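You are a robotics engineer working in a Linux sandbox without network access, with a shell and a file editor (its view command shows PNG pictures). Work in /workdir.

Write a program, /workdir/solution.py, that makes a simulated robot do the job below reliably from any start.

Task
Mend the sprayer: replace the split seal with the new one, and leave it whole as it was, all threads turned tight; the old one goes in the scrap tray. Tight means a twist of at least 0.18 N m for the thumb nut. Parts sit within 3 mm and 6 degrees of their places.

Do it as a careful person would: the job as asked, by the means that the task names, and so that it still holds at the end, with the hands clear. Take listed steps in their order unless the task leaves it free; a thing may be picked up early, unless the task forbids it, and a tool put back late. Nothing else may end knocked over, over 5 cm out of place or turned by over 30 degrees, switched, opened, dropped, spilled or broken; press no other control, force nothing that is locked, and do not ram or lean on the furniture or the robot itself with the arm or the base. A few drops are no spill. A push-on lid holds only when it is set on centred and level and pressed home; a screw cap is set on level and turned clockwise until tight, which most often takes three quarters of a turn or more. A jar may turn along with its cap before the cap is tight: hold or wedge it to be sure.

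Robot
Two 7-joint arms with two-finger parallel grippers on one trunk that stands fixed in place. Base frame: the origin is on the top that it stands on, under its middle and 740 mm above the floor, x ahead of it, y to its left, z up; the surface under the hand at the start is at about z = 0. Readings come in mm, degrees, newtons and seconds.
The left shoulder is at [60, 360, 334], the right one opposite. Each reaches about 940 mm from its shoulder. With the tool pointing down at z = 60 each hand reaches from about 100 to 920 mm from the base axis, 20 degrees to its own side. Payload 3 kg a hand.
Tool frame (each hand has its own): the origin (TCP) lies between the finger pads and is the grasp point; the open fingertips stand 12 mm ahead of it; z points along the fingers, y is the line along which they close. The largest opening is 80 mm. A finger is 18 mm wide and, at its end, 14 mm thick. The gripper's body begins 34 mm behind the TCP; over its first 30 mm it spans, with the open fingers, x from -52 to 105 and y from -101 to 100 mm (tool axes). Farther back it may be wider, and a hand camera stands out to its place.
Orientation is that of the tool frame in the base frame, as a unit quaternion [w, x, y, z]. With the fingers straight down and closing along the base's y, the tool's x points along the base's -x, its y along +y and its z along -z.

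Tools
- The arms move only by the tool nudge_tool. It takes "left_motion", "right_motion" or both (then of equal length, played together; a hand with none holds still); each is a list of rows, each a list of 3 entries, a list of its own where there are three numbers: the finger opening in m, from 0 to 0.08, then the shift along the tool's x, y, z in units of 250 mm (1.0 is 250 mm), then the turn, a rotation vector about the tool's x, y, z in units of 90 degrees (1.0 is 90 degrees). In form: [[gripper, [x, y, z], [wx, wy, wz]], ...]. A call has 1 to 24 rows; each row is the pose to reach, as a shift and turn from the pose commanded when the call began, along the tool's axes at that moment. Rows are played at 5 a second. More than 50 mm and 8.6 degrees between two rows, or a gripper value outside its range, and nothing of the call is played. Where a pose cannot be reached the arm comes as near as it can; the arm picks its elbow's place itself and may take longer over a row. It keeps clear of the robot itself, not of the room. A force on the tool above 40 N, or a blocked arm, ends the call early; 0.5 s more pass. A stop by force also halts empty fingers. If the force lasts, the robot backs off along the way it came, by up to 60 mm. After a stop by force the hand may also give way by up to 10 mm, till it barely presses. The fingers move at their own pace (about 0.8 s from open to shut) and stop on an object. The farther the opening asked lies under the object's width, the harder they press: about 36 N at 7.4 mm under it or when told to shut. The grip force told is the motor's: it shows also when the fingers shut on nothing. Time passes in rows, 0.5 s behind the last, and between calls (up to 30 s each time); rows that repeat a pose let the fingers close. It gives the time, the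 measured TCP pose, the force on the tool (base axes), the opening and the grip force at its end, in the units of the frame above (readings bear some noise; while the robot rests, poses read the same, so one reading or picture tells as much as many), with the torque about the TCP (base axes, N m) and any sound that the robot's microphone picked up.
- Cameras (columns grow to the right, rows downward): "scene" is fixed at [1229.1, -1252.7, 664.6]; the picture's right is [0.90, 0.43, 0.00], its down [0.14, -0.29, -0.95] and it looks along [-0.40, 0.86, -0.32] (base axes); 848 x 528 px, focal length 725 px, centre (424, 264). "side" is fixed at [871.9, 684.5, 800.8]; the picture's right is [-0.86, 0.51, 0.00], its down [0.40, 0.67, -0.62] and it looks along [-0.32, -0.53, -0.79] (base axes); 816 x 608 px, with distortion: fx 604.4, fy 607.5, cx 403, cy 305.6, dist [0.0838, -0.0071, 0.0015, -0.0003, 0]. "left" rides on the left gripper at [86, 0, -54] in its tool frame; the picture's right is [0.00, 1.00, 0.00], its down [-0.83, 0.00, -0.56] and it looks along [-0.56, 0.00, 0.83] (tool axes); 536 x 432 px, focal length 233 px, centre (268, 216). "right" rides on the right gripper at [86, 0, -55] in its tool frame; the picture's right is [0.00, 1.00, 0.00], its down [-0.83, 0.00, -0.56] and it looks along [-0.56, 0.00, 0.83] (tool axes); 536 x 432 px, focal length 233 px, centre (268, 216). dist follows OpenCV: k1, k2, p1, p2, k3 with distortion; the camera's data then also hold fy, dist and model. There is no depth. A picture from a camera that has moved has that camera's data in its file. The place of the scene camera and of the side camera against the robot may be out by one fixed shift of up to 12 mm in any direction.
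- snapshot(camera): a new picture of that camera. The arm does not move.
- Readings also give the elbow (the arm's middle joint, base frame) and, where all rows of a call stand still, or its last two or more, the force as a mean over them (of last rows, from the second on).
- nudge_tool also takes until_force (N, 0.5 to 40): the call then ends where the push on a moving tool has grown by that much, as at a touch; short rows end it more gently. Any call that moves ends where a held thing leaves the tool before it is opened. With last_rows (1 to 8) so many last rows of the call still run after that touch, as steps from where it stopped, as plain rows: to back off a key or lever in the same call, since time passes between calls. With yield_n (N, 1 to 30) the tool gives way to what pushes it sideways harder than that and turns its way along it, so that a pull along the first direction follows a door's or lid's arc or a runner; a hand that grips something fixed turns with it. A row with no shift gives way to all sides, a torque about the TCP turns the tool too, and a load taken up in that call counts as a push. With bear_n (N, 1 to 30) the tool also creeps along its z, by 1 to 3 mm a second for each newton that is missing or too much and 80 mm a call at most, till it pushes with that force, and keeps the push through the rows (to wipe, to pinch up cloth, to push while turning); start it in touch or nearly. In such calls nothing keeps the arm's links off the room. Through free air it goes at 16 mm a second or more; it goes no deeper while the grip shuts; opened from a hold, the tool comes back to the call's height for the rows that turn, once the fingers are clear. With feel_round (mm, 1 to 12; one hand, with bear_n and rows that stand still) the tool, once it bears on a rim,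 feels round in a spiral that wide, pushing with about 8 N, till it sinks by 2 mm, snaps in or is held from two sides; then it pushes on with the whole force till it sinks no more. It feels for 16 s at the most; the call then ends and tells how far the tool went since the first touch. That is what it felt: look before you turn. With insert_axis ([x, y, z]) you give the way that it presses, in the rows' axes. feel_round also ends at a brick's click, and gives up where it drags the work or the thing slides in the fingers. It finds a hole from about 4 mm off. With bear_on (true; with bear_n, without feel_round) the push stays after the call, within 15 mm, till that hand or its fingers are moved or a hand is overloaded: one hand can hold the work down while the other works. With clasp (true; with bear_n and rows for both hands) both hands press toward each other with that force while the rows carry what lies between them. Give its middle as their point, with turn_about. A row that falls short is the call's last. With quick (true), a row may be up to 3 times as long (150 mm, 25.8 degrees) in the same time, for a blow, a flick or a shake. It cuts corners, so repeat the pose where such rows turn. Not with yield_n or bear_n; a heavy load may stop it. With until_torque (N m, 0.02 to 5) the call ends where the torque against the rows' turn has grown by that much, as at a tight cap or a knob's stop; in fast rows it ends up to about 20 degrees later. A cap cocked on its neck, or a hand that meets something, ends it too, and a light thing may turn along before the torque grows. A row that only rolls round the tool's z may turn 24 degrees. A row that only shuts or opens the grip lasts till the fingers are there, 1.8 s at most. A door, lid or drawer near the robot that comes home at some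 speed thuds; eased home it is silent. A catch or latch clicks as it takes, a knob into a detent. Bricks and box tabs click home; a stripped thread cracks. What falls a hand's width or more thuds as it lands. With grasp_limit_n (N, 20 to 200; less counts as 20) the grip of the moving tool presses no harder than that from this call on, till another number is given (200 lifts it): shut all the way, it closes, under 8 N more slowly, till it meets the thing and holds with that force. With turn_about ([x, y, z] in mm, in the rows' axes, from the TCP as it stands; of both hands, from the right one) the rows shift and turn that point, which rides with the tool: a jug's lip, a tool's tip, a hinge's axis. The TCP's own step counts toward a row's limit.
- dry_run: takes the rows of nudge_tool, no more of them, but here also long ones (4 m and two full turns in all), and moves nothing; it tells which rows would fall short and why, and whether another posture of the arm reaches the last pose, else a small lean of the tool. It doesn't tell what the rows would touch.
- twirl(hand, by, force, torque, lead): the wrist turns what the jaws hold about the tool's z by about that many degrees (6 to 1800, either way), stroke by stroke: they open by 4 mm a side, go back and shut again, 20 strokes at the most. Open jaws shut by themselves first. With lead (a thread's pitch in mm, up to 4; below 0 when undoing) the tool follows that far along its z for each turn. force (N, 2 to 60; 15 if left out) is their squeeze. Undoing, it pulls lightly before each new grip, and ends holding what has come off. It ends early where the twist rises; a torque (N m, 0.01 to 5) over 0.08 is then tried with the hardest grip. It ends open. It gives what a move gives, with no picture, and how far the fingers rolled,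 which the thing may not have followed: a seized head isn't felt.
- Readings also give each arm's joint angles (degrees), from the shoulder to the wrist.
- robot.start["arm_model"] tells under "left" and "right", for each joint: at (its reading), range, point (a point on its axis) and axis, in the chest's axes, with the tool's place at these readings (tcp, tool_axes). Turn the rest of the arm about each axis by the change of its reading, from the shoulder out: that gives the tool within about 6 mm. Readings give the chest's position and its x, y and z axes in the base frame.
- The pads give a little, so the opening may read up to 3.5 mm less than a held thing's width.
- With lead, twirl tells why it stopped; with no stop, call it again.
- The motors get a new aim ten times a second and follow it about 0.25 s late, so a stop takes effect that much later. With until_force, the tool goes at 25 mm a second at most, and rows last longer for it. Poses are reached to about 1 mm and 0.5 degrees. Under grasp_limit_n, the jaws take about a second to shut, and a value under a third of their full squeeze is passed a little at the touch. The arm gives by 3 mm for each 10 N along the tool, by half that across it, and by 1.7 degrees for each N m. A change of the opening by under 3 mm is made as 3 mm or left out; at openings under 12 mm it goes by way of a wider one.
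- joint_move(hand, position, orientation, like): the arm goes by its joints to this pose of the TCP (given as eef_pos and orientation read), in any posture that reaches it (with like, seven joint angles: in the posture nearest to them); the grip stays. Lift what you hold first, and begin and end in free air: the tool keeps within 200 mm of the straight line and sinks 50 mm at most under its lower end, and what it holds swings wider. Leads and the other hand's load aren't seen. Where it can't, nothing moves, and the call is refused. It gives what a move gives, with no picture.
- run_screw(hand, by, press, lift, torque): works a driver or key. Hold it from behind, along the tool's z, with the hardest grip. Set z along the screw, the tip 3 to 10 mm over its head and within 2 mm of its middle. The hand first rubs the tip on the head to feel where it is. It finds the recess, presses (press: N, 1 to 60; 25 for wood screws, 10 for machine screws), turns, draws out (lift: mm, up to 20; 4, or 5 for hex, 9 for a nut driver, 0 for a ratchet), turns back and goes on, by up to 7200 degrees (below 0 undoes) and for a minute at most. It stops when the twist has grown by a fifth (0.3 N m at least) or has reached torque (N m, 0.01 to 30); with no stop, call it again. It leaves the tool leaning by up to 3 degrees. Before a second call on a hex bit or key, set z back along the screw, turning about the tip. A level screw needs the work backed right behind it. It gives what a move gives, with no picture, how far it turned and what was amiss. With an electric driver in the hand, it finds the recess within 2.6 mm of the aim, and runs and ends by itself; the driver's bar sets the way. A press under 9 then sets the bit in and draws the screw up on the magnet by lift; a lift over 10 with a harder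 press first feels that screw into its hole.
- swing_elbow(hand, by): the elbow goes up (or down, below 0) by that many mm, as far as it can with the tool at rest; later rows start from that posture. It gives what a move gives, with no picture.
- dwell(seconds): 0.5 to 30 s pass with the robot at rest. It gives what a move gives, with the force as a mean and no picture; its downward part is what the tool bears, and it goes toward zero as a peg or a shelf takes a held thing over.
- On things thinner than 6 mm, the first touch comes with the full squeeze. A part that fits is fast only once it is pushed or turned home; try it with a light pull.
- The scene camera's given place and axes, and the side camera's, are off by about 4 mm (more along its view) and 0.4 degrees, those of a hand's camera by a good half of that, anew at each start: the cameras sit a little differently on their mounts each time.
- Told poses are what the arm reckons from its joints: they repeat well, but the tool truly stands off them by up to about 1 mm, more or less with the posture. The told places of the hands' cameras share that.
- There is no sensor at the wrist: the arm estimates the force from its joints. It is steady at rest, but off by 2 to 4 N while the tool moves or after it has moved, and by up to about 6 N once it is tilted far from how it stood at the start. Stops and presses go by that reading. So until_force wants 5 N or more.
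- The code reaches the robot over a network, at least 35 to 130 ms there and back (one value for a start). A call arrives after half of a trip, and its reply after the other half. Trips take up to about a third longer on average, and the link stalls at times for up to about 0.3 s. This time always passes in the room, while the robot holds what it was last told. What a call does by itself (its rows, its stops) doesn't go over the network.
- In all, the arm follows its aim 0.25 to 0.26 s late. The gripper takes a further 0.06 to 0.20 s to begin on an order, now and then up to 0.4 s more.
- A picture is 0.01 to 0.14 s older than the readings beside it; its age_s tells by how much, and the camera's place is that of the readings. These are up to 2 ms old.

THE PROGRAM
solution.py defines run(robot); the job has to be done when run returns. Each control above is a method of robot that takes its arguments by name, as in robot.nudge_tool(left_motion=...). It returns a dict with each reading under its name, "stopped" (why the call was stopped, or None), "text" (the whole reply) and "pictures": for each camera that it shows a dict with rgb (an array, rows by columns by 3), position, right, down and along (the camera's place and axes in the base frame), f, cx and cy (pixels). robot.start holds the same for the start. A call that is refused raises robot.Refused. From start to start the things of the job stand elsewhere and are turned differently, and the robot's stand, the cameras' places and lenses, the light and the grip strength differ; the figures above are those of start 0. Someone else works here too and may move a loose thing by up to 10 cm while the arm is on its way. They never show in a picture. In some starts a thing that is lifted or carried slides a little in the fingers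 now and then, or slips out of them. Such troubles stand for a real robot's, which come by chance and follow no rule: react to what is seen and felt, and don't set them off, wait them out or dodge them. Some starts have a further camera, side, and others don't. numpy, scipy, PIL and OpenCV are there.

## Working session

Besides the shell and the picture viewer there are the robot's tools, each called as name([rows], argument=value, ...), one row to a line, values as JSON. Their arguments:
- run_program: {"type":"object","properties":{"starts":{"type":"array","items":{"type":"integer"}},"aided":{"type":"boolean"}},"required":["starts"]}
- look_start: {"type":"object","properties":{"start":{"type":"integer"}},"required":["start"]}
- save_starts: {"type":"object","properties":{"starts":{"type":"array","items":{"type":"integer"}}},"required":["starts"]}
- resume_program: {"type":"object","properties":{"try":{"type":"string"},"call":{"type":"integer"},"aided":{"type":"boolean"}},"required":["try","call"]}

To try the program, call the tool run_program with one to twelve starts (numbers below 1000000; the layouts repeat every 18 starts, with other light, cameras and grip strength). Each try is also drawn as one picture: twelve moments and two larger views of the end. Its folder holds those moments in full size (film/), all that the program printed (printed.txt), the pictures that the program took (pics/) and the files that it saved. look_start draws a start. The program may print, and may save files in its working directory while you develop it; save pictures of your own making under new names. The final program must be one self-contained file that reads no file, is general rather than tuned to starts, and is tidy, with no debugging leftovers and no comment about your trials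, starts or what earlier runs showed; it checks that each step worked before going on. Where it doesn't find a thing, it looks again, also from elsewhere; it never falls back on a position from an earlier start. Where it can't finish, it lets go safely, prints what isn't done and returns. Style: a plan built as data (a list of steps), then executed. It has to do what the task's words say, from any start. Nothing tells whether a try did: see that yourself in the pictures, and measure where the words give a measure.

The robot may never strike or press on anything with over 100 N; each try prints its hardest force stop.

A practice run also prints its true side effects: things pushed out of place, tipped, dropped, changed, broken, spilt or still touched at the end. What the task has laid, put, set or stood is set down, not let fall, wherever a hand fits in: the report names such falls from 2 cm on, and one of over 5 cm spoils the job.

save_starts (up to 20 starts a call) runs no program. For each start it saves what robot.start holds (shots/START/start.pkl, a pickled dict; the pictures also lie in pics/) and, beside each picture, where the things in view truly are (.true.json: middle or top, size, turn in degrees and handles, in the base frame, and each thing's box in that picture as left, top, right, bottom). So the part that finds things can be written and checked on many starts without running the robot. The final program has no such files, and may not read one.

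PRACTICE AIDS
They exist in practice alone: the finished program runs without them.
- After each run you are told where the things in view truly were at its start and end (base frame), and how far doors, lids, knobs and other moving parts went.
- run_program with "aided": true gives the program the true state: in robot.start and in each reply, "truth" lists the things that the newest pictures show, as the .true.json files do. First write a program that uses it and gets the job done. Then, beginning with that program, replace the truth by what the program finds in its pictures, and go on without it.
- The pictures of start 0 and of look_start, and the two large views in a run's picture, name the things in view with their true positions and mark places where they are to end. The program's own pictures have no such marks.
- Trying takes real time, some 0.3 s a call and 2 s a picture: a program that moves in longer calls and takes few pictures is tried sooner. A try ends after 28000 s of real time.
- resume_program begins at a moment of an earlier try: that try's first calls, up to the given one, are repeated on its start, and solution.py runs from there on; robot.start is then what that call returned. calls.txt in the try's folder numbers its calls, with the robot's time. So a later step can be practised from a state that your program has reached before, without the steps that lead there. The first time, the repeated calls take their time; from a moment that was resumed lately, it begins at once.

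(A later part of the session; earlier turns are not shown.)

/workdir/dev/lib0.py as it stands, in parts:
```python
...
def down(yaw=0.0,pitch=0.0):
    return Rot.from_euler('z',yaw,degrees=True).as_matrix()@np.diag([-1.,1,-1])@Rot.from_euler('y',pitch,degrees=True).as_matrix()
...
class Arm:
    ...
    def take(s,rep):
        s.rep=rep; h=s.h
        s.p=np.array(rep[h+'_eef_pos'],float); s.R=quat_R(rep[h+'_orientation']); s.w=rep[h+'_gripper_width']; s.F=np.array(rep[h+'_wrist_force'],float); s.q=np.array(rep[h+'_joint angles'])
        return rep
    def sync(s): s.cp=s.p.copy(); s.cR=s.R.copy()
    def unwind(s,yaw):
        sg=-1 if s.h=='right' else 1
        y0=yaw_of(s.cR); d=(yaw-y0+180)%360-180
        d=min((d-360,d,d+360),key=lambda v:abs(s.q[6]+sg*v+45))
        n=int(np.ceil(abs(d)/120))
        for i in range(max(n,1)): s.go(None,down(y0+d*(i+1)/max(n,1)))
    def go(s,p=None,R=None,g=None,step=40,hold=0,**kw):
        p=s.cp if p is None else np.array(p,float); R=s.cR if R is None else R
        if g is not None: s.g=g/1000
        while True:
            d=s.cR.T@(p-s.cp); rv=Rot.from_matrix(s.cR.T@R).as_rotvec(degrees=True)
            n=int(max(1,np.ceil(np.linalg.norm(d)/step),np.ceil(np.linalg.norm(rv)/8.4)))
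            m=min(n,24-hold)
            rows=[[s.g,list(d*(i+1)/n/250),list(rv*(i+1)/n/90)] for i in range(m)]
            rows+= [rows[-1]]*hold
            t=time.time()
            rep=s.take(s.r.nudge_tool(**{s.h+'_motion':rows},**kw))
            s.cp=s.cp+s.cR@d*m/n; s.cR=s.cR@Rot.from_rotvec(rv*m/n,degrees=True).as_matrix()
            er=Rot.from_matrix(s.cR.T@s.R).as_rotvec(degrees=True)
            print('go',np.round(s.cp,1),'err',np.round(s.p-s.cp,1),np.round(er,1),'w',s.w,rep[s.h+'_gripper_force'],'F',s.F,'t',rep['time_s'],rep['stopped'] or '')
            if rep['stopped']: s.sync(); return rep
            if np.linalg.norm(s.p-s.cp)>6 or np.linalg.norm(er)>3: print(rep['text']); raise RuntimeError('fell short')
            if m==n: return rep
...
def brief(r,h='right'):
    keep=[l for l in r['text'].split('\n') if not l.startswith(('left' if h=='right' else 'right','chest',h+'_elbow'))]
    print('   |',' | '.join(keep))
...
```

run_program(starts=[2,3,4,5], aided=true)

```text
start 2: the program crashed; ended at 14 s after 11 calls; force stops 0; side effects: none; picture: runs/009_start2/film.png
truly, at the start (base frame, mm): spray valve middle [517.0, -39.0, 63.0], turned 95.0 degrees; new seal middle [449.0, -337.0, 21.0], turned 95.0 degrees; brass diffuser middle [514.0, -6.0, 89.0], turned 95.0 degrees; rubber bumper middle [514.0, -6.0, 101.0], turned 95.0 degrees; spray face middle [514.0, -6.0, 110.0], turned 95.0 degrees; thumb nut middle [514.0, -6.0, 126.0], turned 95.0 degrees; split seal middle [514.0, -6.0, 80.0], turned 95.0 degrees; spray scrap top [568.0, 226.0, 4.0], turned 80.0 degrees; white parts board middle [548.0, -328.0, 8.0], turned 95.0 degrees; scrap tray middle [568.0, 226.0, 14.0], turned 80.0 degrees
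truly, at the end (base frame, mm): spray valve middle [517.0, -39.0, 63.0], turned 95.0 degrees; new seal middle [449.0, -337.0, 21.0], turned 95.0 degrees; brass diffuser middle [514.0, -6.0, 89.0], turned 95.0 degrees; rubber bumper middle [514.0, -6.0, 101.0], turned 95.0 degrees; spray face middle [514.0, -6.0, 110.0], turned 95.0 degrees; thumb nut middle [514.0, -6.0, 126.0], turned 95.0 degrees; split seal middle [514.0, -6.0, 80.0], turned 95.0 degrees; spray scrap top [568.0, 226.0, 4.0], turned 80.0 degrees; scrap tray middle [568.0, 226.0, 14.0], turned 80.0 degrees; sprayer leaflet middle [200.0, 81.0, 133.0], turned 93.0 degrees; white parts board middle [548.0, -328.0, 8.0], turned 95.0 degrees
.] err [-0.5 -0.1 -0.2] [ 0.1 -0.1  0. ] w 80.0 0.0 F [ 1.  -1.   0.5] t 1.4 
   truth scrap tray [568.0, 226.0, 14.0] 80.0 0 [0.0, 28.0]
go [564.  -6. 200.] err [ 0.   0.6 -0.3] [0.1 0.  0.1] w 80.0 0.1 F [ 0.1 -1.5 -0.7] t 3.4 
   truth thumb nut [514.0, -6.0, 126.0] 95.0 0 [119.0, 134.0]
go [514.  -6. 165.] err [-0.5  0.1  0.3] [ 0.  -0.1  0. ] w 80.0 0.0 F [-0.3 -1.6 -0.6] t 4.5 
   truth thumb nut [514.0, -6.0, 126.0] 95.0 0 [119.0, 134.0]
go [524.3  22.2 175. ] err [-0.1 -0.1  0.2] [ 0.1  0.2 -0. ] w 80.0 0.1 F [-2.2 -1.1 -2.5] t 7.1 
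   truth thumb nut [514.0, -6.0, 126.0] 95.0 0 [119.0, 134.0]
go [524.3 -34.2 175. ] err [ 0.1 -0.2 -0.1] [-0.2 -0.1  0. ] w 80.0 0.0 F [-0.8 -0.5 -1.3] t 11.3 
   truth thumb nut [514.0, -6.0, 126.0] 95.0 0 [119.0, 134.0]
go [491.  -25.3 175. ] err [ 7.7 -1.2  0.9] [  0.1   0.1 -15.4] w 80.0 0.1 F [-1.8 -1.  -0.5] t 13.9 
time_s: 13.9
left_eef_pos: [567.7, 323.6, 260.0]
left_orientation: [0.0, 0.0, 1.0, 0.0]
left_wrist_force: [1.2, -1.2, 0.3]
left_moment: [0.28, 0.11, -0.17]
left_gripper_width: 80.0
left_gripper_force: 0.0
left_joint angles: [3.9, -1.5, 0.2, 131.7, 0.0, 49.8, 4.1]
left_elbow: [133.9, 355.0, 651.9]
right_eef_pos: [498.7, -26.5, 175.9]
right_orientation: [-0.001, 0.885, 0.465, 0.001]
right_wrist_force: [-1.8, -1.0, -0.5]
right_moment: [-0.04, 0.03, -0.07]
right_gripper_width: 80.0
right_gripper_force: 0.1
right_joint angles: [112.0, 66.4, -86.3, 121.0, 71.3, 75.0, 118.8]
right_elbow: [27.1, -59.2, 456.0]
right hand out of reach, approached as far as the arm can: row 8 (row 8: the arm would meet the robot's body; short by 4.0 mm and 8.0 degrees)
right joints allow a turn about the tool's z of: [0.0, -360.0]
chest position: [-0.1, 0.1, 334.3]
chest axes: [[1.0, 0.0, 0.0], [0.0, 1.0, 0.0], [0.0, 0.0, 1.0]]
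Traceback (most recent call last):
  File "solution.py", line 66, in run
    R=down(yaw); a.go(np.array([c[0],c[1],z])-R[:,0]*dx,R); c=see('thumb nut')
                 ~~~~^^^^^^^^^^^^^^^^^^^^^^^^^^^^^^^^^^^^^
  File "solution.py", line 36, in go
    if np.linalg.norm(s.p-s.cp)>6 or np.linalg.norm(er)>3: print(rep['text']); raise RuntimeError('fell short')
                                                                               ^^^^^^^^^^^^^^^^^^^^^^^^^^^^^^^^
RuntimeError: fell short

start 3: the program ran to its end; ended at 480 s after 199 calls; force stops 0; side effects: none; picture: runs/009_start3/film.png
truly, at the start (base frame, mm): spray valve middle [534.0, -137.0, 63.0], turned 91.0 degrees; new seal middle [442.0, -429.0, 21.0], turned 91.0 degrees; brass diffuser middle [534.0, -104.0, 89.0], turned 91.0 degrees; rubber bumper middle [534.0, -104.0, 101.0], turned 91.0 degrees; spray face middle [534.0, -104.0, 110.0], turned 91.0 degrees; thumb nut middle [534.0, -104.0, 126.0], turned 91.0 degrees; split seal middle [534.0, -104.0, 80.0], turned 91.0 degrees; spray scrap top [510.0, 200.0, 4.0], turned 109.0 degrees; scrap tray middle [510.0, 200.0, 14.0], turned 109.0 degrees; white parts board middle [542.0, -428.0, 8.0], turned 91.0 degrees
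truly, at the end (base frame, mm): spray valve middle [534.0, -137.0, 63.0], turned 91.0 degrees; new seal middle [533.0, -103.0, 79.0], turned 91.0 degrees; brass diffuser middle [533.0, -103.0, 89.0], turned 91.0 degrees; rubber bumper middle [533.0, -104.0, 101.0], turned 91.0 degrees; spray face middle [533.0, -104.0, 110.0], turned 91.0 degrees; thumb nut middle [534.0, -104.0, 126.0], turned -39.0 degrees; split seal middle [510.0, 200.0, 9.0], turned 91.0 degrees; spray scrap top [510.0, 200.0, 4.0], turned 109.0 degrees; scrap tray middle [510.0, 200.0, 14.0], turned 109.0 degrees; sprayer leaflet middle [226.0, -55.0, 133.0], turned 96.0 degrees; white parts board middle [543.0, -429.0, 8.0], turned 91.0 degrees
  -0. ] w 25.6 33.9 F [-1.8 -1.  -0.3] t 354.4 
   truth thumb nut [526.0, -380.0, 16.0] 7.0 0 [8.0, 23.0]
go [ 526. -380.  175.] err [-0.2  0.1  0.5] [ 0.1  0.  -0.1] w 25.6 33.7 F [-2.6  0.  -1.4] t 355.9 
go [ 579. -104.  175.] err [-0.9  0.4 -0.6] [ 0.1  0.  -0.1] w 25.6 34.4 F [-0.7  1.5  0. ] t 358.2 
   truth thumb nut [579.0, -103.0, 168.0] 7.0 0 [161.0, 176.0]
go [ 533.3 -104.   175. ] err [ 0.2 -0.3  0.2] [ 0.1  0.  -0. ] w 25.6 34.1 F [-1.1 -0.3 -0.9] t 359.5 
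go [ 533.3 -104.   140.5] err [-0.3  0.   0. ] [ 0.1  0.  -0. ] w 25.6 34.3 F [-1.  -0.3 -0.4] t 360.5 
   truth thumb nut [534.0, -104.0, 134.0] 7.0 0 [127.0, 142.0]
   | time_s: 366.6 | right_eef_pos: [533.2, -103.7, 137.8] | right_orientation: [0.013, -0.006, 1.0, 0.004] | right_wrist_force: [-1.3, 2.8, -1.1] | right_mean force: [-0.62, 2.35, 6.98] | right_moment: [-0.1, -0.08, -0.25] | right_gripper_width: 25.6 | right_gripper_force: 34.1 | right_joint angles: [19.5, 15.6, 8.7, 131.0, -4.9, 32.1, 31.2] | right joints allow a turn about the tool's z of: [130.0, -280.0] | the right tool went since the first touch: [-0.1, -0.1, -0.1] | stopped in row 3 (right hand): it sank and bears again, or is held from two sides; the commanded pose is now the measured one
   truth thumb nut [534.0, -104.0, 131.0] 7.0 0 [124.0, 139.0]
real 493.30558037757874
   | time_s: 430.9 | right_eef_pos: [533.6, -103.6, 134.8] | right_orientation: [0.001, 0.82, 0.572, 0.016] | right_wrist_force: [-2.0, -0.3, -1.0] | right_mean force: [-1.92, -0.23, -0.98] | right_moment: [0.17, -0.16, 0.01] | right_gripper_width: 40.6 | right_gripper_force: 0.1 | right_joint angles: [74.8, 22.8, -45.1, 129.9, 28.3, 35.1, 119.0] | fingers rolled: 1010.0 | strokes: 7
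real 580.4962630271912
   truth thumb nut [534.0, -104.0, 128.0] 75.0 0 [120.0, 135.0]
   | time_s: 477.9 | right_eef_pos: [533.1, -103.6, 133.0] | right_orientation: [0.014, 0.076, 0.997, 0.002] | right_wrist_force: [-2.5, 0.2, 0.3] | right_mean force: [-2.48, 0.18, 0.36] | right_moment: [0.09, -0.25, -0.07] | right_gripper_width: 40.6 | right_gripper_force: 0.0 | right_joint angles: [46.9, 16.8, -17.8, 131.0, 8.3, 31.7, 31.5] | fingers rolled: 484.0 | strokes: 5 | stopped: the twist at the wrist rose to the torque asked for
real 647.1417872905731
   truth thumb nut [534.0, -104.0, 126.0] -39.0 0 [119.0, 134.0]
go [ 533.1 -103.6  200. ] err [0.4 0.1 0. ] [0. 0. 0.] w 59.8 0.1 F [-1.2  0.1 -0.9] t 479.7 
   truth thumb nut [534.0, -104.0, 126.0] -39.0 0 [119.0, 134.0]

start 4: the program crashed; ended at 14 s after 11 calls; force stops 0; side effects: none; picture: runs/009_start4/film.png
truly, at the start (base frame, mm): spray valve middle [539.0, 54.0, 63.0], turned 85.0 degrees; new seal middle [419.0, -228.0, 21.0], turned 85.0 degrees; brass diffuser middle [542.0, 87.0, 89.0], turned 85.0 degrees; rubber bumper middle [542.0, 87.0, 101.0], turned 85.0 degrees; spray face middle [542.0, 87.0, 110.0], turned 85.0 degrees; thumb nut middle [542.0, 87.0, 126.0], turned 85.0 degrees; split seal middle [542.0, 87.0, 80.0], turned 85.0 degrees; spray scrap top [585.0, 371.0, 4.0], turned 123.0 degrees; white parts board middle [519.0, -236.0, 8.0], turned 85.0 degrees; scrap tray middle [585.0, 371.0, 14.0], turned 123.0 degrees
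truly, at the end (base frame, mm): spray valve middle [539.0, 54.0, 63.0], turned 85.0 degrees; new seal middle [419.0, -228.0, 21.0], turned 85.0 degrees; brass diffuser middle [542.0, 87.0, 89.0], turned 85.0 degrees; rubber bumper middle [542.0, 87.0, 101.0], turned 85.0 degrees; spray face middle [542.0, 87.0, 110.0], turned 85.0 degrees; thumb nut middle [542.0, 87.0, 126.0], turned 85.0 degrees; split seal middle [542.0, 87.0, 80.0], turned 85.0 degrees; spray scrap top [585.0, 371.0, 4.0], turned 123.0 degrees; scrap tray middle [585.0, 371.0, 14.0], turned 123.0 degrees; sprayer leaflet middle [202.0, 23.0, 133.0], turned 83.0 degrees; white parts board middle [519.0, -236.0, 8.0], turned 85.0 degrees
rr [-0.4  0.1 -0.6] [0.  0.3 0. ] w 80.0 0.1 F [-0.2 -0.3  0. ] t 1.7 
   truth scrap tray [585.0, 371.0, 14.0] 123.0 0 [0.0, 28.0]
go [592.  87. 200.] err [0.1 0.  0.2] [0.2 0.  0.1] w 80.0 0.0 F [-0.9 -0.5  0.6] t 3.6 
   truth thumb nut [542.0, 87.0, 126.0] 85.0 0 [119.0, 134.0]
go [542.  87. 165.] err [-0.5  0.   0.1] [ 0.  -0.2  0. ] w 80.0 0.0 F [ 0.2 -0.9  0.2] t 4.6 
   truth thumb nut [542.0, 87.0, 126.0] 85.0 0 [119.0, 134.0]
go [552.3 115.2 175. ] err [ 0.6  0.2 -0.3] [-0.1 -0.1 -0.3] w 80.0 0.1 F [-0.4 -0.2 -0.3] t 7.1 
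   truth thumb nut [542.0, 87.0, 126.0] 85.0 0 [119.0, 134.0]
go [552.3  58.8 175. ] err [ 0.1 -0.5 -0.1] [-0.1  0.1  0.4] w 80.0 0.1 F [-1.3  0.3 -0.1] t 11.1 
   truth thumb nut [542.0, 87.0, 126.0] 85.0 0 [119.0, 134.0]
go [519.   67.7 175. ] err [10.9 -2.3  0.6] [  0.2   0.1 -23.3] w 80.0 0.0 F [-0.2 -0.7  0.1] t 13.6 
time_s: 13.6
left_eef_pos: [584.7, 416.8, 259.6]
left_orientation: [0.0, 0.0, 1.0, 0.0]
left_wrist_force: [0.0, 0.7, -0.3]
left_moment: [-0.09, 0.15, 0.14]
left_gripper_width: 80.0
left_gripper_force: 0.0
left_joint angles: [-1.3, 1.6, -4.9, 128.0, 0.1, 50.5, -6.3]
left_elbow: [151.1, 369.1, 648.1]
right_eef_pos: [529.9, 65.4, 175.6]
right_orientation: [-0.002, 0.851, 0.525, 0.0]
right_wrist_force: [-0.2, -0.7, 0.1]
right_moment: [0.09, 0.07, 0.04]
right_gripper_width: 80.0
right_gripper_force: 0.0
right_joint angles: [104.3, 85.3, -92.7, 102.0, 85.0, 91.8, 118.8]
right_elbow: [61.9, -34.9, 364.1]
right hand out of reach, approached as far as the arm can: row 7 (row 7: joint 7 at its end (1 is at the shoulder); short by 3.0 mm and 8.0 degrees)
right joints allow a turn about the tool's z of: [0.0, -330.0]
chest position: [0.1, -0.1, 334.1]
chest axes: [[1.0, 0.0001, 0.0], [-0.0001, 1.0, 0.0], [0.0, 0.0, 1.0]]
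Traceback (most recent call last):
  File "solution.py", line 66, in run
    R=down(yaw); a.go(np.array([c[0],c[1],z])-R[:,0]*dx,R); c=see('thumb nut')
                 ~~~~^^^^^^^^^^^^^^^^^^^^^^^^^^^^^^^^^^^^^
  File "solution.py", line 36, in go
    if np.linalg.norm(s.p-s.cp)>6 or np.linalg.norm(er)>3: print(rep['text']); raise RuntimeError('fell short')
                                                                               ^^^^^^^^^^^^^^^^^^^^^^^^^^^^^^^^
RuntimeError: fell short

start 5: the program crashed; ended at 16 s after 11 calls; force stops 0; side effects: none; picture: runs/009_start5/film.png
truly, at the start (base frame, mm): spray valve middle [556.0, 111.0, 63.0], turned 89.0 degrees; new seal middle [455.0, -177.0, 21.0], turned 89.0 degrees; brass diffuser middle [557.0, 145.0, 89.0], turned 89.0 degrees; rubber bumper middle [557.0, 145.0, 101.0], turned 89.0 degrees; spray face middle [557.0, 145.0, 110.0], turned 89.0 degrees; thumb nut middle [557.0, 145.0, 126.0], turned 89.0 degrees; split seal middle [557.0, 145.0, 80.0], turned 89.0 degrees; spray scrap top [566.0, 372.0, 4.0], turned 89.0 degrees; white parts board middle [555.0, -179.0, 8.0], turned 89.0 degrees; scrap tray middle [566.0, 372.0, 14.0], turned 89.0 degrees; sprayer leaflet middle [202.0, 48.0, 133.0], turned 83.0 degrees
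truly, at the end (base frame, mm): spray valve middle [556.0, 111.0, 63.0], turned 89.0 degrees; new seal middle [455.0, -177.0, 21.0], turned 89.0 degrees; brass diffuser middle [557.0, 145.0, 89.0], turned 89.0 degrees; rubber bumper middle [557.0, 145.0, 101.0], turned 89.0 degrees; spray face middle [557.0, 145.0, 110.0], turned 89.0 degrees; thumb nut middle [557.0, 145.0, 126.0], turned 89.0 degrees; split seal middle [557.0, 145.0, 80.0], turned 89.0 degrees; spray scrap top [566.0, 372.0, 4.0], turned 89.0 degrees; scrap tray middle [566.0, 372.0, 14.0], turned 89.0 degrees; sprayer leaflet middle [221.0, 45.0, 133.0], turned 86.0 degrees; white parts board middle [555.0, -179.0, 8.0], turned 89.0 degrees
.0 F [0.4 0.3 1.7] t 1.5 
   truth scrap tray [566.0, 372.0, 14.0] 89.0 0 [0.0, 28.0]
go [607. 145. 200.] err [0.1 0.  0.7] [ 0.   0.  -0.1] w 80.0 0.0 F [-1.9  1.3 -0.8] t 4.3 
   truth thumb nut [557.0, 145.0, 126.0] 89.0 0 [119.0, 134.0]
go [557. 145. 165.] err [ 0.9 -0.1  0.2] [ 0.   0.  -0.1] w 80.0 0.1 F [-0.1  1.4  0.2] t 6.2 
   truth thumb nut [557.0, 145.0, 126.0] 89.0 0 [119.0, 134.0]
go [567.3 173.2 175. ] err [ 0.8  0.2 -0.3] [0.2 0.1 0.1] w 80.0 0.0 F [ 1.  -0.6 -1.8] t 8.7 
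   truth thumb nut [557.0, 145.0, 126.0] 89.0 0 [119.0, 134.0]
go [567.3 116.8 175. ] err [-0.3  0.7  0.2] [-0.1 -0.1  0.2] w 80.0 0.0 F [ 2.5 -0.4 -2. ] t 12.8 
   truth thumb nut [557.0, 145.0, 126.0] 89.0 0 [119.0, 134.0]
go [534.  125.7 175. ] err [14.9 -3.8  0. ] [ -0.    0.1 -30.6] w 80.0 0.0 F [ 0.5  0.3 -1.2] t 15.6 
time_s: 15.6
left_eef_pos: [565.7, 474.7, 259.2]
left_orientation: [0.0, 0.0, 1.0, 0.0]
left_wrist_force: [1.2, -1.0, 1.7]
left_moment: [-0.06, 0.19, 0.12]
left_gripper_width: 80.0
left_gripper_force: 0.0
left_joint angles: [-13.8, 0.2, 1.0, 129.8, 0.0, 50.1, -12.8]
left_elbow: [140.8, 379.1, 650.1]
right_eef_pos: [548.9, 121.9, 175.0]
right_orientation: [0.0, 0.816, 0.578, 0.001]
right_wrist_force: [0.5, 0.3, -1.2]
right_moment: [-0.04, 0.0, -0.02]
right_gripper_width: 80.0
right_gripper_force: 0.0
right_joint angles: [98.0, 89.0, -95.1, 88.7, 89.2, 94.9, 118.6]
right_elbow: [97.1, -36.1, 347.1]
right hand out of reach, approached as far as the arm can: row 6 (row 6: joint 7 at its end (1 is at the shoulder); short by 3.0 mm and 7.0 degrees)
right joints allow a turn about the tool's z of: [0.0, -330.0]
the right upper arm leant on something, up to 9 N
chest position: [0.0, -0.0, 334.0]
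chest axes: [[1.0, 0.0, 0.0], [0.0, 1.0, 0.0], [0.0, 0.0, 1.0]]
Traceback (most recent call last):
  File "solution.py", line 66, in run
    R=down(yaw); a.go(np.array([c[0],c[1],z])-R[:,0]*dx,R); c=see('thumb nut')
                 ~~~~^^^^^^^^^^^^^^^^^^^^^^^^^^^^^^^^^^^^^
  File "solution.py", line 36, in go
    if np.linalg.norm(s.p-s.cp)>6 or np.linalg.norm(er)>3: print(rep['text']); raise RuntimeError('fell short')
                                                                               ^^^^^^^^^^^^^^^^^^^^^^^^^^^^^^^^
RuntimeError: fell short
```

```bash
cd /workdir; sed -n '/===== new seal/,$p' runs/009_start3/printed.txt | sed 's/right_orientation.*right_mean/mean/; s/right_joint angles.*the right tool went/went/' | cut -c1-250 | grep -v '175\. *\]\|165\. *\]\|100\. *\]' | head -70; grep -n 'fingers rolled\|^real' runs/009_start3/printed.txt | sed 's/right_wrist.*right_joint/joint/' | cut -c1-280 | head -5
```

```text
===== new seal
   truth new seal [442.0, -430.0, 21.0] 91.0 0 [16.0, 25.0]
go [ 442. -430.   27.] err [-0.9 -0.5 -0.6] [-0.2  0.1 -0.1] w 65.3 0.0 F [-1.7  0.8 -0.3] t 238.4 
   truth new seal [442.0, -430.0, 21.0] 91.0 0 [16.0, 25.0]
go [ 442. -430.   27.] err [-1.  -0.5 -0.7] [-0.2  0.1 -0.1] w 42.2 33.6 F [-1.7  0.8 -0.3] t 240.1 
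   truth new seal [442.0, -430.0, 21.0] 90.0 1 [16.0, 26.0]
   truth new seal [578.0, -104.0, 169.0] 91.0 1 [165.0, 174.0]
go [ 533. -104.  138.] err [-1.8 -1.   0.6] [-0.2  0.1 -0.1] w 42.2 34.1 F [-2.   0.2 -0.1] t 246.1 
   truth new seal [532.0, -105.0, 133.0] 90.0 1 [128.0, 138.0]
   | time_s: 257.9 | right_eef_pos: [532.9, -104.6, 91.0] | mean force: [0.64, 1.52, 4.8] | right_moment: [0.06, -0.02, 0.15] | right_gripper_width: 42.2 | right_gripper_force: 33.7 | went since the first touch: [0.9, -0.4, 0.0] | stopped in row 3 (r
   truth new seal [534.0, -104.0, 85.0] 91.0 1 [81.0, 90.0]
go [ 532.9 -104.6   91.5] err [ 0.1  0.  -0.5] [0. 0. 0.] w 42.2 33.5 F [-2.5  0.2  1.8] t 258.8 
   truth new seal [534.0, -104.0, 85.0] 91.0 1 [81.0, 90.0]
go [ 532.9 -104.6   91.5] err [ 0.1  0.1 -0.5] [0. 0. 0.] w 65.3 0.0 F [-1.6 -0.5  1.5] t 260.5 
   truth new seal [534.0, -104.0, 80.0] 91.0 0 [75.0, 84.0]
===== brass diffuser
   truth brass diffuser [616.0, -378.0, 14.0] 91.0 0 [8.0, 19.0]
go [ 616. -378.   21.] err [-0.1 -0.7  0.6] [0. 0. 0.] w 56.3 0.0 F [-2.   1.  -0.2] t 269.4 
   truth brass diffuser [616.0, -378.0, 14.0] 91.0 0 [8.0, 19.0]
go [ 616. -378.   21.] err [-0.1 -0.5  0.6] [0. 0. 0.] w 35.2 34.0 F [-2.   1.2 -0.1] t 271.2 
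   truth brass diffuser [616.0, -378.0, 14.0] 91.0 0 [8.0, 19.0]
   truth brass diffuser [579.0, -104.0, 167.0] 91.0 0 [162.0, 173.0]
go [ 533.9 -104.   140. ] err [-0.4 -0.3  0.2] [0. 0. 0.] w 35.2 33.5 F [-0.3  0.2 -1.4] t 277.0 
   truth brass diffuser [534.0, -104.0, 132.0] 91.0 0 [127.0, 138.0]
   | time_s: 286.2 | right_eef_pos: [534.0, -103.3, 97.4] | mean force: [-2.25, -0.2, 4.43] | right_moment: [-0.03, -0.06, -0.09] | right_gripper_width: 35.2 | right_gripper_force: 33.7 | went since the first touch: [-0.1, 1.1, 0.1] | stopped in row 
   truth brass diffuser [534.0, -103.0, 90.0] 91.0 0 [84.0, 95.0]
go [ 534.  -103.3   94. ] err [0.  0.  3.3] [-0.1 -0.   0. ] w 35.2 33.8 F [-4.1 -2.1  7.6] t 287.3 
   truth brass diffuser [534.0, -103.0, 90.0] 91.0 0 [84.0, 95.0]
go [ 534.  -103.3   94. ] err [-0.1  0.   3.3] [0. 0. 0.] w 56.3 0.1 F [-2.   0.1  0. ] t 289.4 
   truth brass diffuser [534.0, -103.0, 90.0] 91.0 0 [84.0, 95.0]
===== rubber bumper
   truth rubber bumper [618.0, -474.0, 15.0] 91.0 0 [8.0, 21.0]
go [ 618. -474.   21.] err [ 0.3  0.7 -0.3] [0. 0. 0.] w 78.4 0.1 F [-1.2 -0.6  0. ] t 297.2 
   truth rubber bumper [618.0, -474.0, 14.0] 91.0 0 [8.0, 21.0]
go [ 618. -474.   21.] err [0.3 0.4 0.4] [-0.3  0.1 -0.1] w 49.9 29.4 F [-2.6  1.3  1.4] t 299.1 
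   truth rubber bumper [618.0, -473.0, 15.0] 91.0 0 [8.0, 21.0]
   truth rubber bumper [579.0, -103.0, 168.0] 91.0 0 [162.0, 175.0]
go [ 534.3 -104.   140. ] err [-0.5  0.   0. ] [ 0.  -0.1 -0. ] w 49.6 29.2 F [-0.6 -0.6 -1.9] t 305.3 
   truth rubber bumper [534.0, -104.0, 133.0] 91.0 1 [126.0, 140.0]
   | time_s: 313.1 | right_eef_pos: [533.7, -104.6, 108.6] | mean force: [-2.27, -0.2, 4.97] | right_moment: [0.12, -0.34, 0.13] | right_gripper_width: 57.0 | right_gripper_force: 34.1 | went since the first touch: [-0.3, -0.9, 0.1] | stopped in row 
   truth rubber bumper [534.0, -105.0, 102.0] 91.0 0 [95.0, 108.0]
go [ 533.7 -104.6  105. ] err [0.1 0.  3.5] [-0.   0.1  0. ] w 57.0 34.0 F [-5.2 -0.6  5. ] t 314.2 
   truth rubber bumper [534.0, -105.0, 102.0] 91.0 0 [95.0, 108.0]
go [ 533.7 -104.6  105. ] err [ 0.1 -0.1  3.6] [-0.1  0.1  0. ] w 78.1 0.1 F [-3.3 -0.2 -2.7] t 316.3 
   truth rubber bumper [534.0, -104.0, 102.0] 91.0 0 [95.0, 108.0]
===== spray face
   truth spray face [528.0, -477.0, 17.0] 91.0 0 [8.0, 25.0]
go [ 528. -477.   27.] err [ 0.1 -0.4 -0.4] [-0.1  0.1  0. ] w 39.0 0.1 F [-1.5  1.4  2.1] t 324.1 
   truth spray face [529.0, -477.0, 17.0] 91.0 0 [8.0, 25.0]
go [ 528. -477.   27.] err [-0.1 -0.4 -0.3] [-0.1  0.1  0. ] w 18.2 34.2 F [-2.2  1.2  1.4] t 325.8 
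   truth spray face [529.0, -477.0, 17.0] 91.0 0 [8.0, 25.0]
   truth spray face [580.0, -104.0, 164.0] 91.0 0 [155.0, 173.0]
go [ 533.9 -104.   146. ] err [ 0.  -0.3  0. ] [-0.1  0.1  0. ] w 18.2 33.7 F [-1.1  0.5  0. ] t 332.0 
   truth spray face [535.0, -104.0, 136.0] 91.0 0 [127.0, 144.0]
   | time_s: 340.2 | right_eef_pos: [532.4, -104.1, 120.7] | mean force: [-3.51, -0.14, 5.98] | right_moment: [0.11, -0.14, 0.06] | right_gripper_width: 18.2 | right_gripper_force: 33.8 | went since the first touch: [-1.4, -0.1, 0.0] | stopped in row
   truth spray face [533.0, -104.0, 111.0] 91.0 1 [102.0, 119.0]
go [ 532.4 -104.1  118. ] err [0.  0.1 2.5] [ 0.1  0.1 -0. ] w 18.2 33.6 F [-2.9 -0.9  5.6] t 341.3 
   truth spray face [533.0, -104.0, 110.0] 91.0 0 [102.0, 119.0]
go [ 532.4 -104.1  118. ] err [-0.1  0.1  2.7] [ 0.1  0.  -0. ] w 39.0 0.0 F [-2.5 -0.1  1.5] t 343.7 
   truth spray face [534.0, -104.0, 111.0] 91.0 0 [102.0, 119.0]
===== thumb nut
   truth thumb nut [526.0, -380.0, 16.0] 6.0 0 [8.0, 23.0]
go [ 526.  -380.    21.5] err [-0.6 -0.4  0.6] [ 0.1  0.  -0. ] w 47.4 0.1 F [-1.8 -1.  -0.3] t 352.5 
   truth thumb nut [526.0, -380.0, 16.0] 6.0 0 [8.0, 23.0]
go [ 526.  -380.    21.5] err [-0.7 -0.3  0.6] [ 0.1  0.  -0. ] w 25.6 33.9 F [-1.8 -1.  -0.3] t 354.4 
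   truth thumb nut [526.0, -380.0, 16.0] 7.0 0 [8.0, 23.0]
   truth thumb nut [579.0, -103.0, 168.0] 7.0 0 [161.0, 176.0]
go [ 533.3 -104.   140.5] err [-0.3  0.   0. ] [ 0.1  0.  -0. ] w 25.6 34.3 F [-1.  -0.3 -0.4] t 360.5 
   truth thumb nut [534.0, -104.0, 134.0] 7.0 0 [127.0, 142.0]
   | time_s: 366.6 | right_eef_pos: [533.2, -103.7, 137.8] | mean force: [-0.62, 2.35, 6.98] | right_moment: [-0.1, -0.08, -0.25] | right_gripper_width: 25.6 | right_gripper_force: 34.1 | went since the first touch: [-0.1, -0.1, -0.1] | stopped in ro
15:   | time_s: 91.7 | right_eef_pos: [534.0, -104.0, 131.1] | right_orientation: [0.0, 0.996, -0.084, 0.004] | joint angles: [34.3, 16.7, -5.7, 130.1, 2.6, 32.9, -143.6] | fingers rolled: -991.0 | strokes: 7
16:real 127.46521735191345
17:   | time_s: 135.9 | right_eef_pos: [533.6, -103.8, 137.4] | right_orientation: [-0.001, 0.939, 0.345, 0.002] | joint angles: [2.2, 17.6, 25.6, 129.8, -13.2, 34.6, -182.7] | fingers rolled: -590.0 | strokes: 4 | stopped: it has come off its thread and is still held
18:real 189.64970064163208
91:real 294.6619393825531
```

View /workdir/runs/009_start3/film.png

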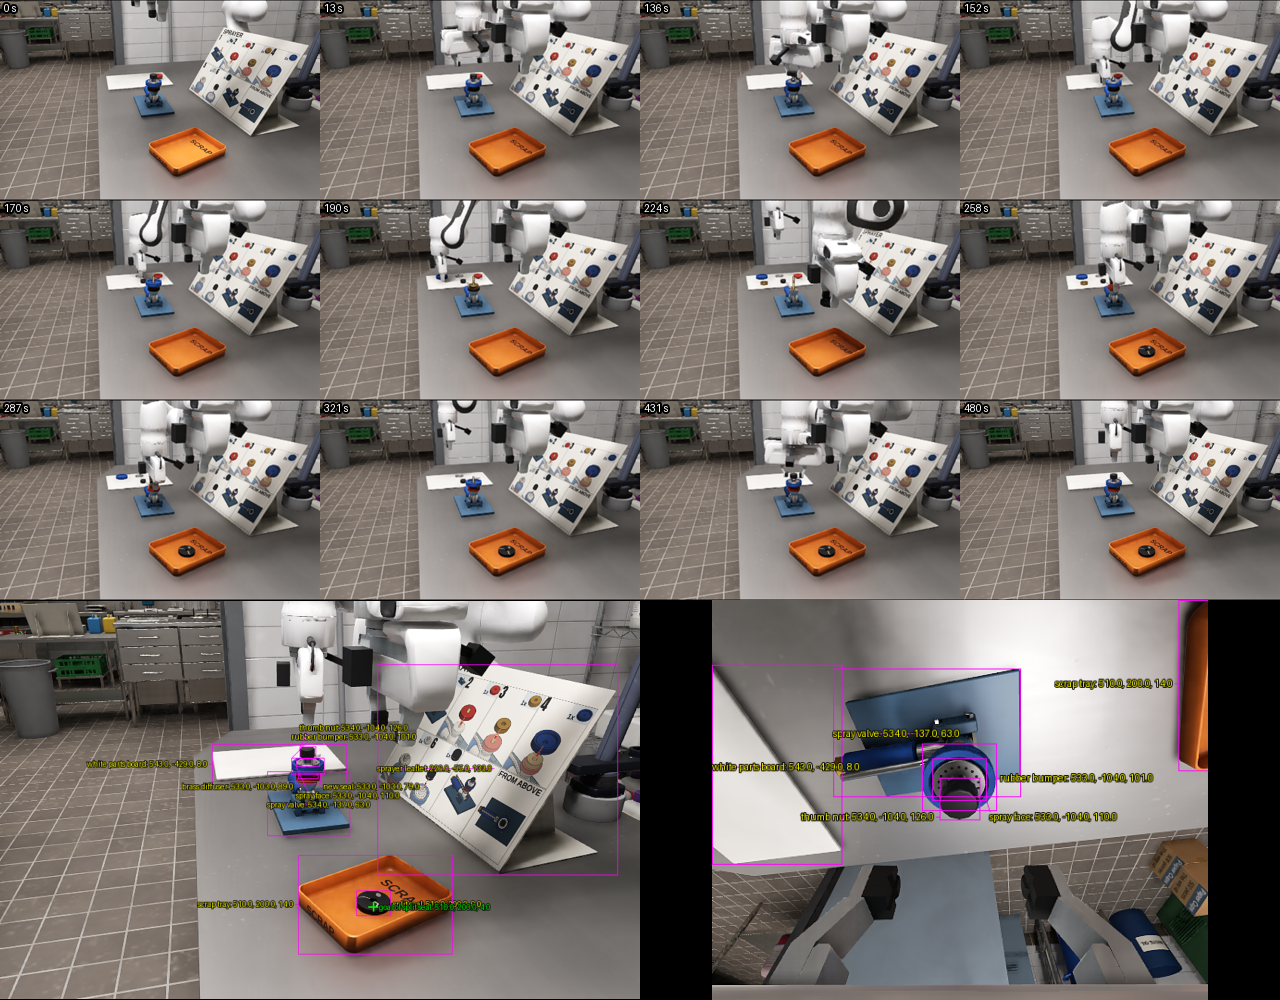

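```bash
cd /workdir; cat dev/lib0.py | sed "s/            print('go'/            s.hook(rep)\n            print('go'/" > solution.py; cat >> solution.py <<'EOF'
def run(robot):
    T0=time.time()
    a=Arm(robot,'right'); b=Arm(robot,'left')
    known={}; held=[None,None,None]
    def upd(r):
        t=r['truth']; t=t['things'] if isinstance(t,dict) else t
        for o in t:
            n=o['name']
            if 'centre' not in o: continue
            if n==held[0]:
                h=held[1]; off=np.array(o['centre'])-np.array(r[h.h+'_eef_pos'])
                if held[2] is not None and (np.linalg.norm(off-held[2])>1.8 or o['tilt']>2): print('EVENT slide',n,np.round(held[2],1),np.round(off,1),o['tilt'],o['centre'],r['time_s'])
                held[2]=off
            elif n in known and np.linalg.norm(np.array(o['centre'])-known[n]['centre'])>2.5: print('EVENT moved',n,known[n]['centre'],o['centre'],o['yaw'],o['tilt'],r['time_s'])
            known[n]=o
    a.hook=b.hook=upd
    upd(robot.start)
    def see(n): return np.array(known[n]['centre'],float)
    def hold(n,h=None): held[:]=[n,h,None]
    def level(h):
        e=h.cp-h.p
        if np.linalg.norm(e)>0.7: t=h.cp.copy(); h.cp=h.p.copy(); h.go(t)
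    tray=see('scrap tray'); c=see('thumb nut')
    b.go([tray[0],max(tray[1],c[1]+330),260],down(0))
    a.go([c[0],c[1],175],down(0),g=42); c=see('thumb nut'); a.go([c[0],c[1],175]); level(a); a.go([c[0],c[1],128],hold=1)
    def stroke(deg,**kw):
        n=int(np.ceil(abs(deg)/23.9))
        row=lambda g,t:[g,[0,0,0],[0,0,t/90]]
        rows=[row(0,0)]+[row(0,deg*(i+1)/n) for i in range(n)]+[row(0,deg),row(0.04,deg)]+[row(0.04,deg*(n-1-i)/n) for i in range(n)]
        r=a.take(robot.nudge_tool(right_motion=rows,**kw)); print('stroke',r['time_s'],a.p,a.q,r['stopped'],known['thumb nut']['yaw'],r['right_elbow']); upd(r); return r
    for i in range(6): stroke(-215,grasp_limit_n=30); a.g=0.04
    a.go([c[0],c[1],132])
    for i in range(4):
        r=a.take(robot.twirl(hand='right',by=-900,force=20,lead=-1.25)); brief(r); upd(r); print('real',time.time()-T0)
        if a.w<28: break
    a.sync(); a.g=0; hold('thumb nut',a)
    a.go([a.p[0],a.p[1],165],grasp_limit_n=25); a.unwind(0)
    def spot(n):
        B=known['white parts board']; bc=np.array(B['centre'][:2]); t=np.radians(B['yaw']-90); u=np.array([np.cos(t),np.sin(t)]); v=np.array([-u[1],u[0]])
        return {'thumb nut':bc-15*u+48*v,'spray face':bc-15*u-48*v,'rubber bumper':bc+75*u-48*v,'brass diffuser':bc+75*u+48*v,'split seal':see('scrap tray')}[n]
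    def put(a,n,z,w):
        s=spot(n); a.go([s[0],s[1],165])
        if a.w<w-8: raise RuntimeError('EVENT lost')
        s=spot(n); a.go([s[0],s[1],z+8])
        r=a.go([s[0],s[1],z-8],step=2,until_force=5); hold(None)
        a.go(g=min(80,w+20),hold=1); a.go([s[0],s[1],165])
    put(a,'thumb nut',21,27)
    for n,z,w,zp in (('spray face',121,19,27),('rubber bumper',103,58,17),('brass diffuser',98,36,22),('split seal',92,45,21)):
        print('=====',n)
        h=a
        if n=='split seal':
            s=spot('thumb nut'); a.go([s[0],s[1],220]); h=b; b.go([c[0],c[1],260])
        p=see(n); h.go([p[0],p[1],165],g=min(80,w+20)); p=see(n); h.go([p[0],p[1],165]); level(h); h.go([p[0],p[1],z],hold=1)
        h.go(g=0,hold=1,grasp_limit_n=22); hold(n,h); upd(h.rep)
        h.go([p[0],p[1],145],step=8); h.go([p[0],p[1],165])
        put(h,n,zp,w)
    c=see('spray valve'); t=np.radians(known['spray valve']['yaw']); c=c+33.4*np.array([np.cos(t),np.sin(t),0])
    b.go([tray[0],max(tray[1],c[1]+330),260])
    print('real',time.time()-T0)
    for n,w,H,grip,seat in (('new seal',45,9,12.5,75.3),('brass diffuser',36,11,13,84),('rubber bumper',58,13,13,95),('spray face',19,17,19,102),('thumb nut',27,15,13.5,119)):
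        print('=====',n)
        p=see(n); yaw=180 if n=='thumb nut' else 0
        a.go([a.cp[0],a.cp[1],165]); a.go([p[0],p[1],165],g=min(80,w+20)); p=see(n)
        if yaw: a.unwind(yaw)
        foot=known[n]['foot_top_z'][0]
        a.go([p[0],p[1],60]); p=see(n); a.go([p[0],p[1],60]); level(a); a.go([p[0],p[1],foot+grip],hold=1); a.go(g=0,hold=1,grasp_limit_n=22 if 'bumper' in n else 35); hold(n,a); upd(a.rep)
        a.go([p[0],p[1],165]); a.go([c[0],c[1],165])
        if a.w<w-8: raise RuntimeError('EVENT lost')
        off=held[2]*[1,0,0]
        level(a); a.go([c[0]-off[0],c[1],125+grip+2],hold=1)
        r=a.take(robot.nudge_tool(right_motion=[[0,[0,0,0],[0,0,0]]]*3,bear_n=7,feel_round=3)); print('   |',r['stopped'],a.p,r['time_s']); upd(r); a.sync()
        if n!='thumb nut':
            hold(None); a.go(g=min(80,w+20),hold=1); a.go([a.cp[0],a.cp[1],165])
    print('real',time.time()-T0); hold(None)
    for i in range(6): stroke(190); a.g=0.04
    a.go([a.cp[0],a.cp[1],a.cp[2]-4])
    for i in range(6):
        r=a.take(robot.twirl(hand='right',by=150,force=20,lead=1.25,torque=0.26)); brief(r); print('real',time.time()-T0); upd(r)
        a.sync(); a.g=0.042
        if r['stopped']: break
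        a.go(None,down(105)); a.go(None,down(180))
    a.g=0.06
    a.go([a.p[0],a.p[1],200])
EOF
```

```text
(no output)
```

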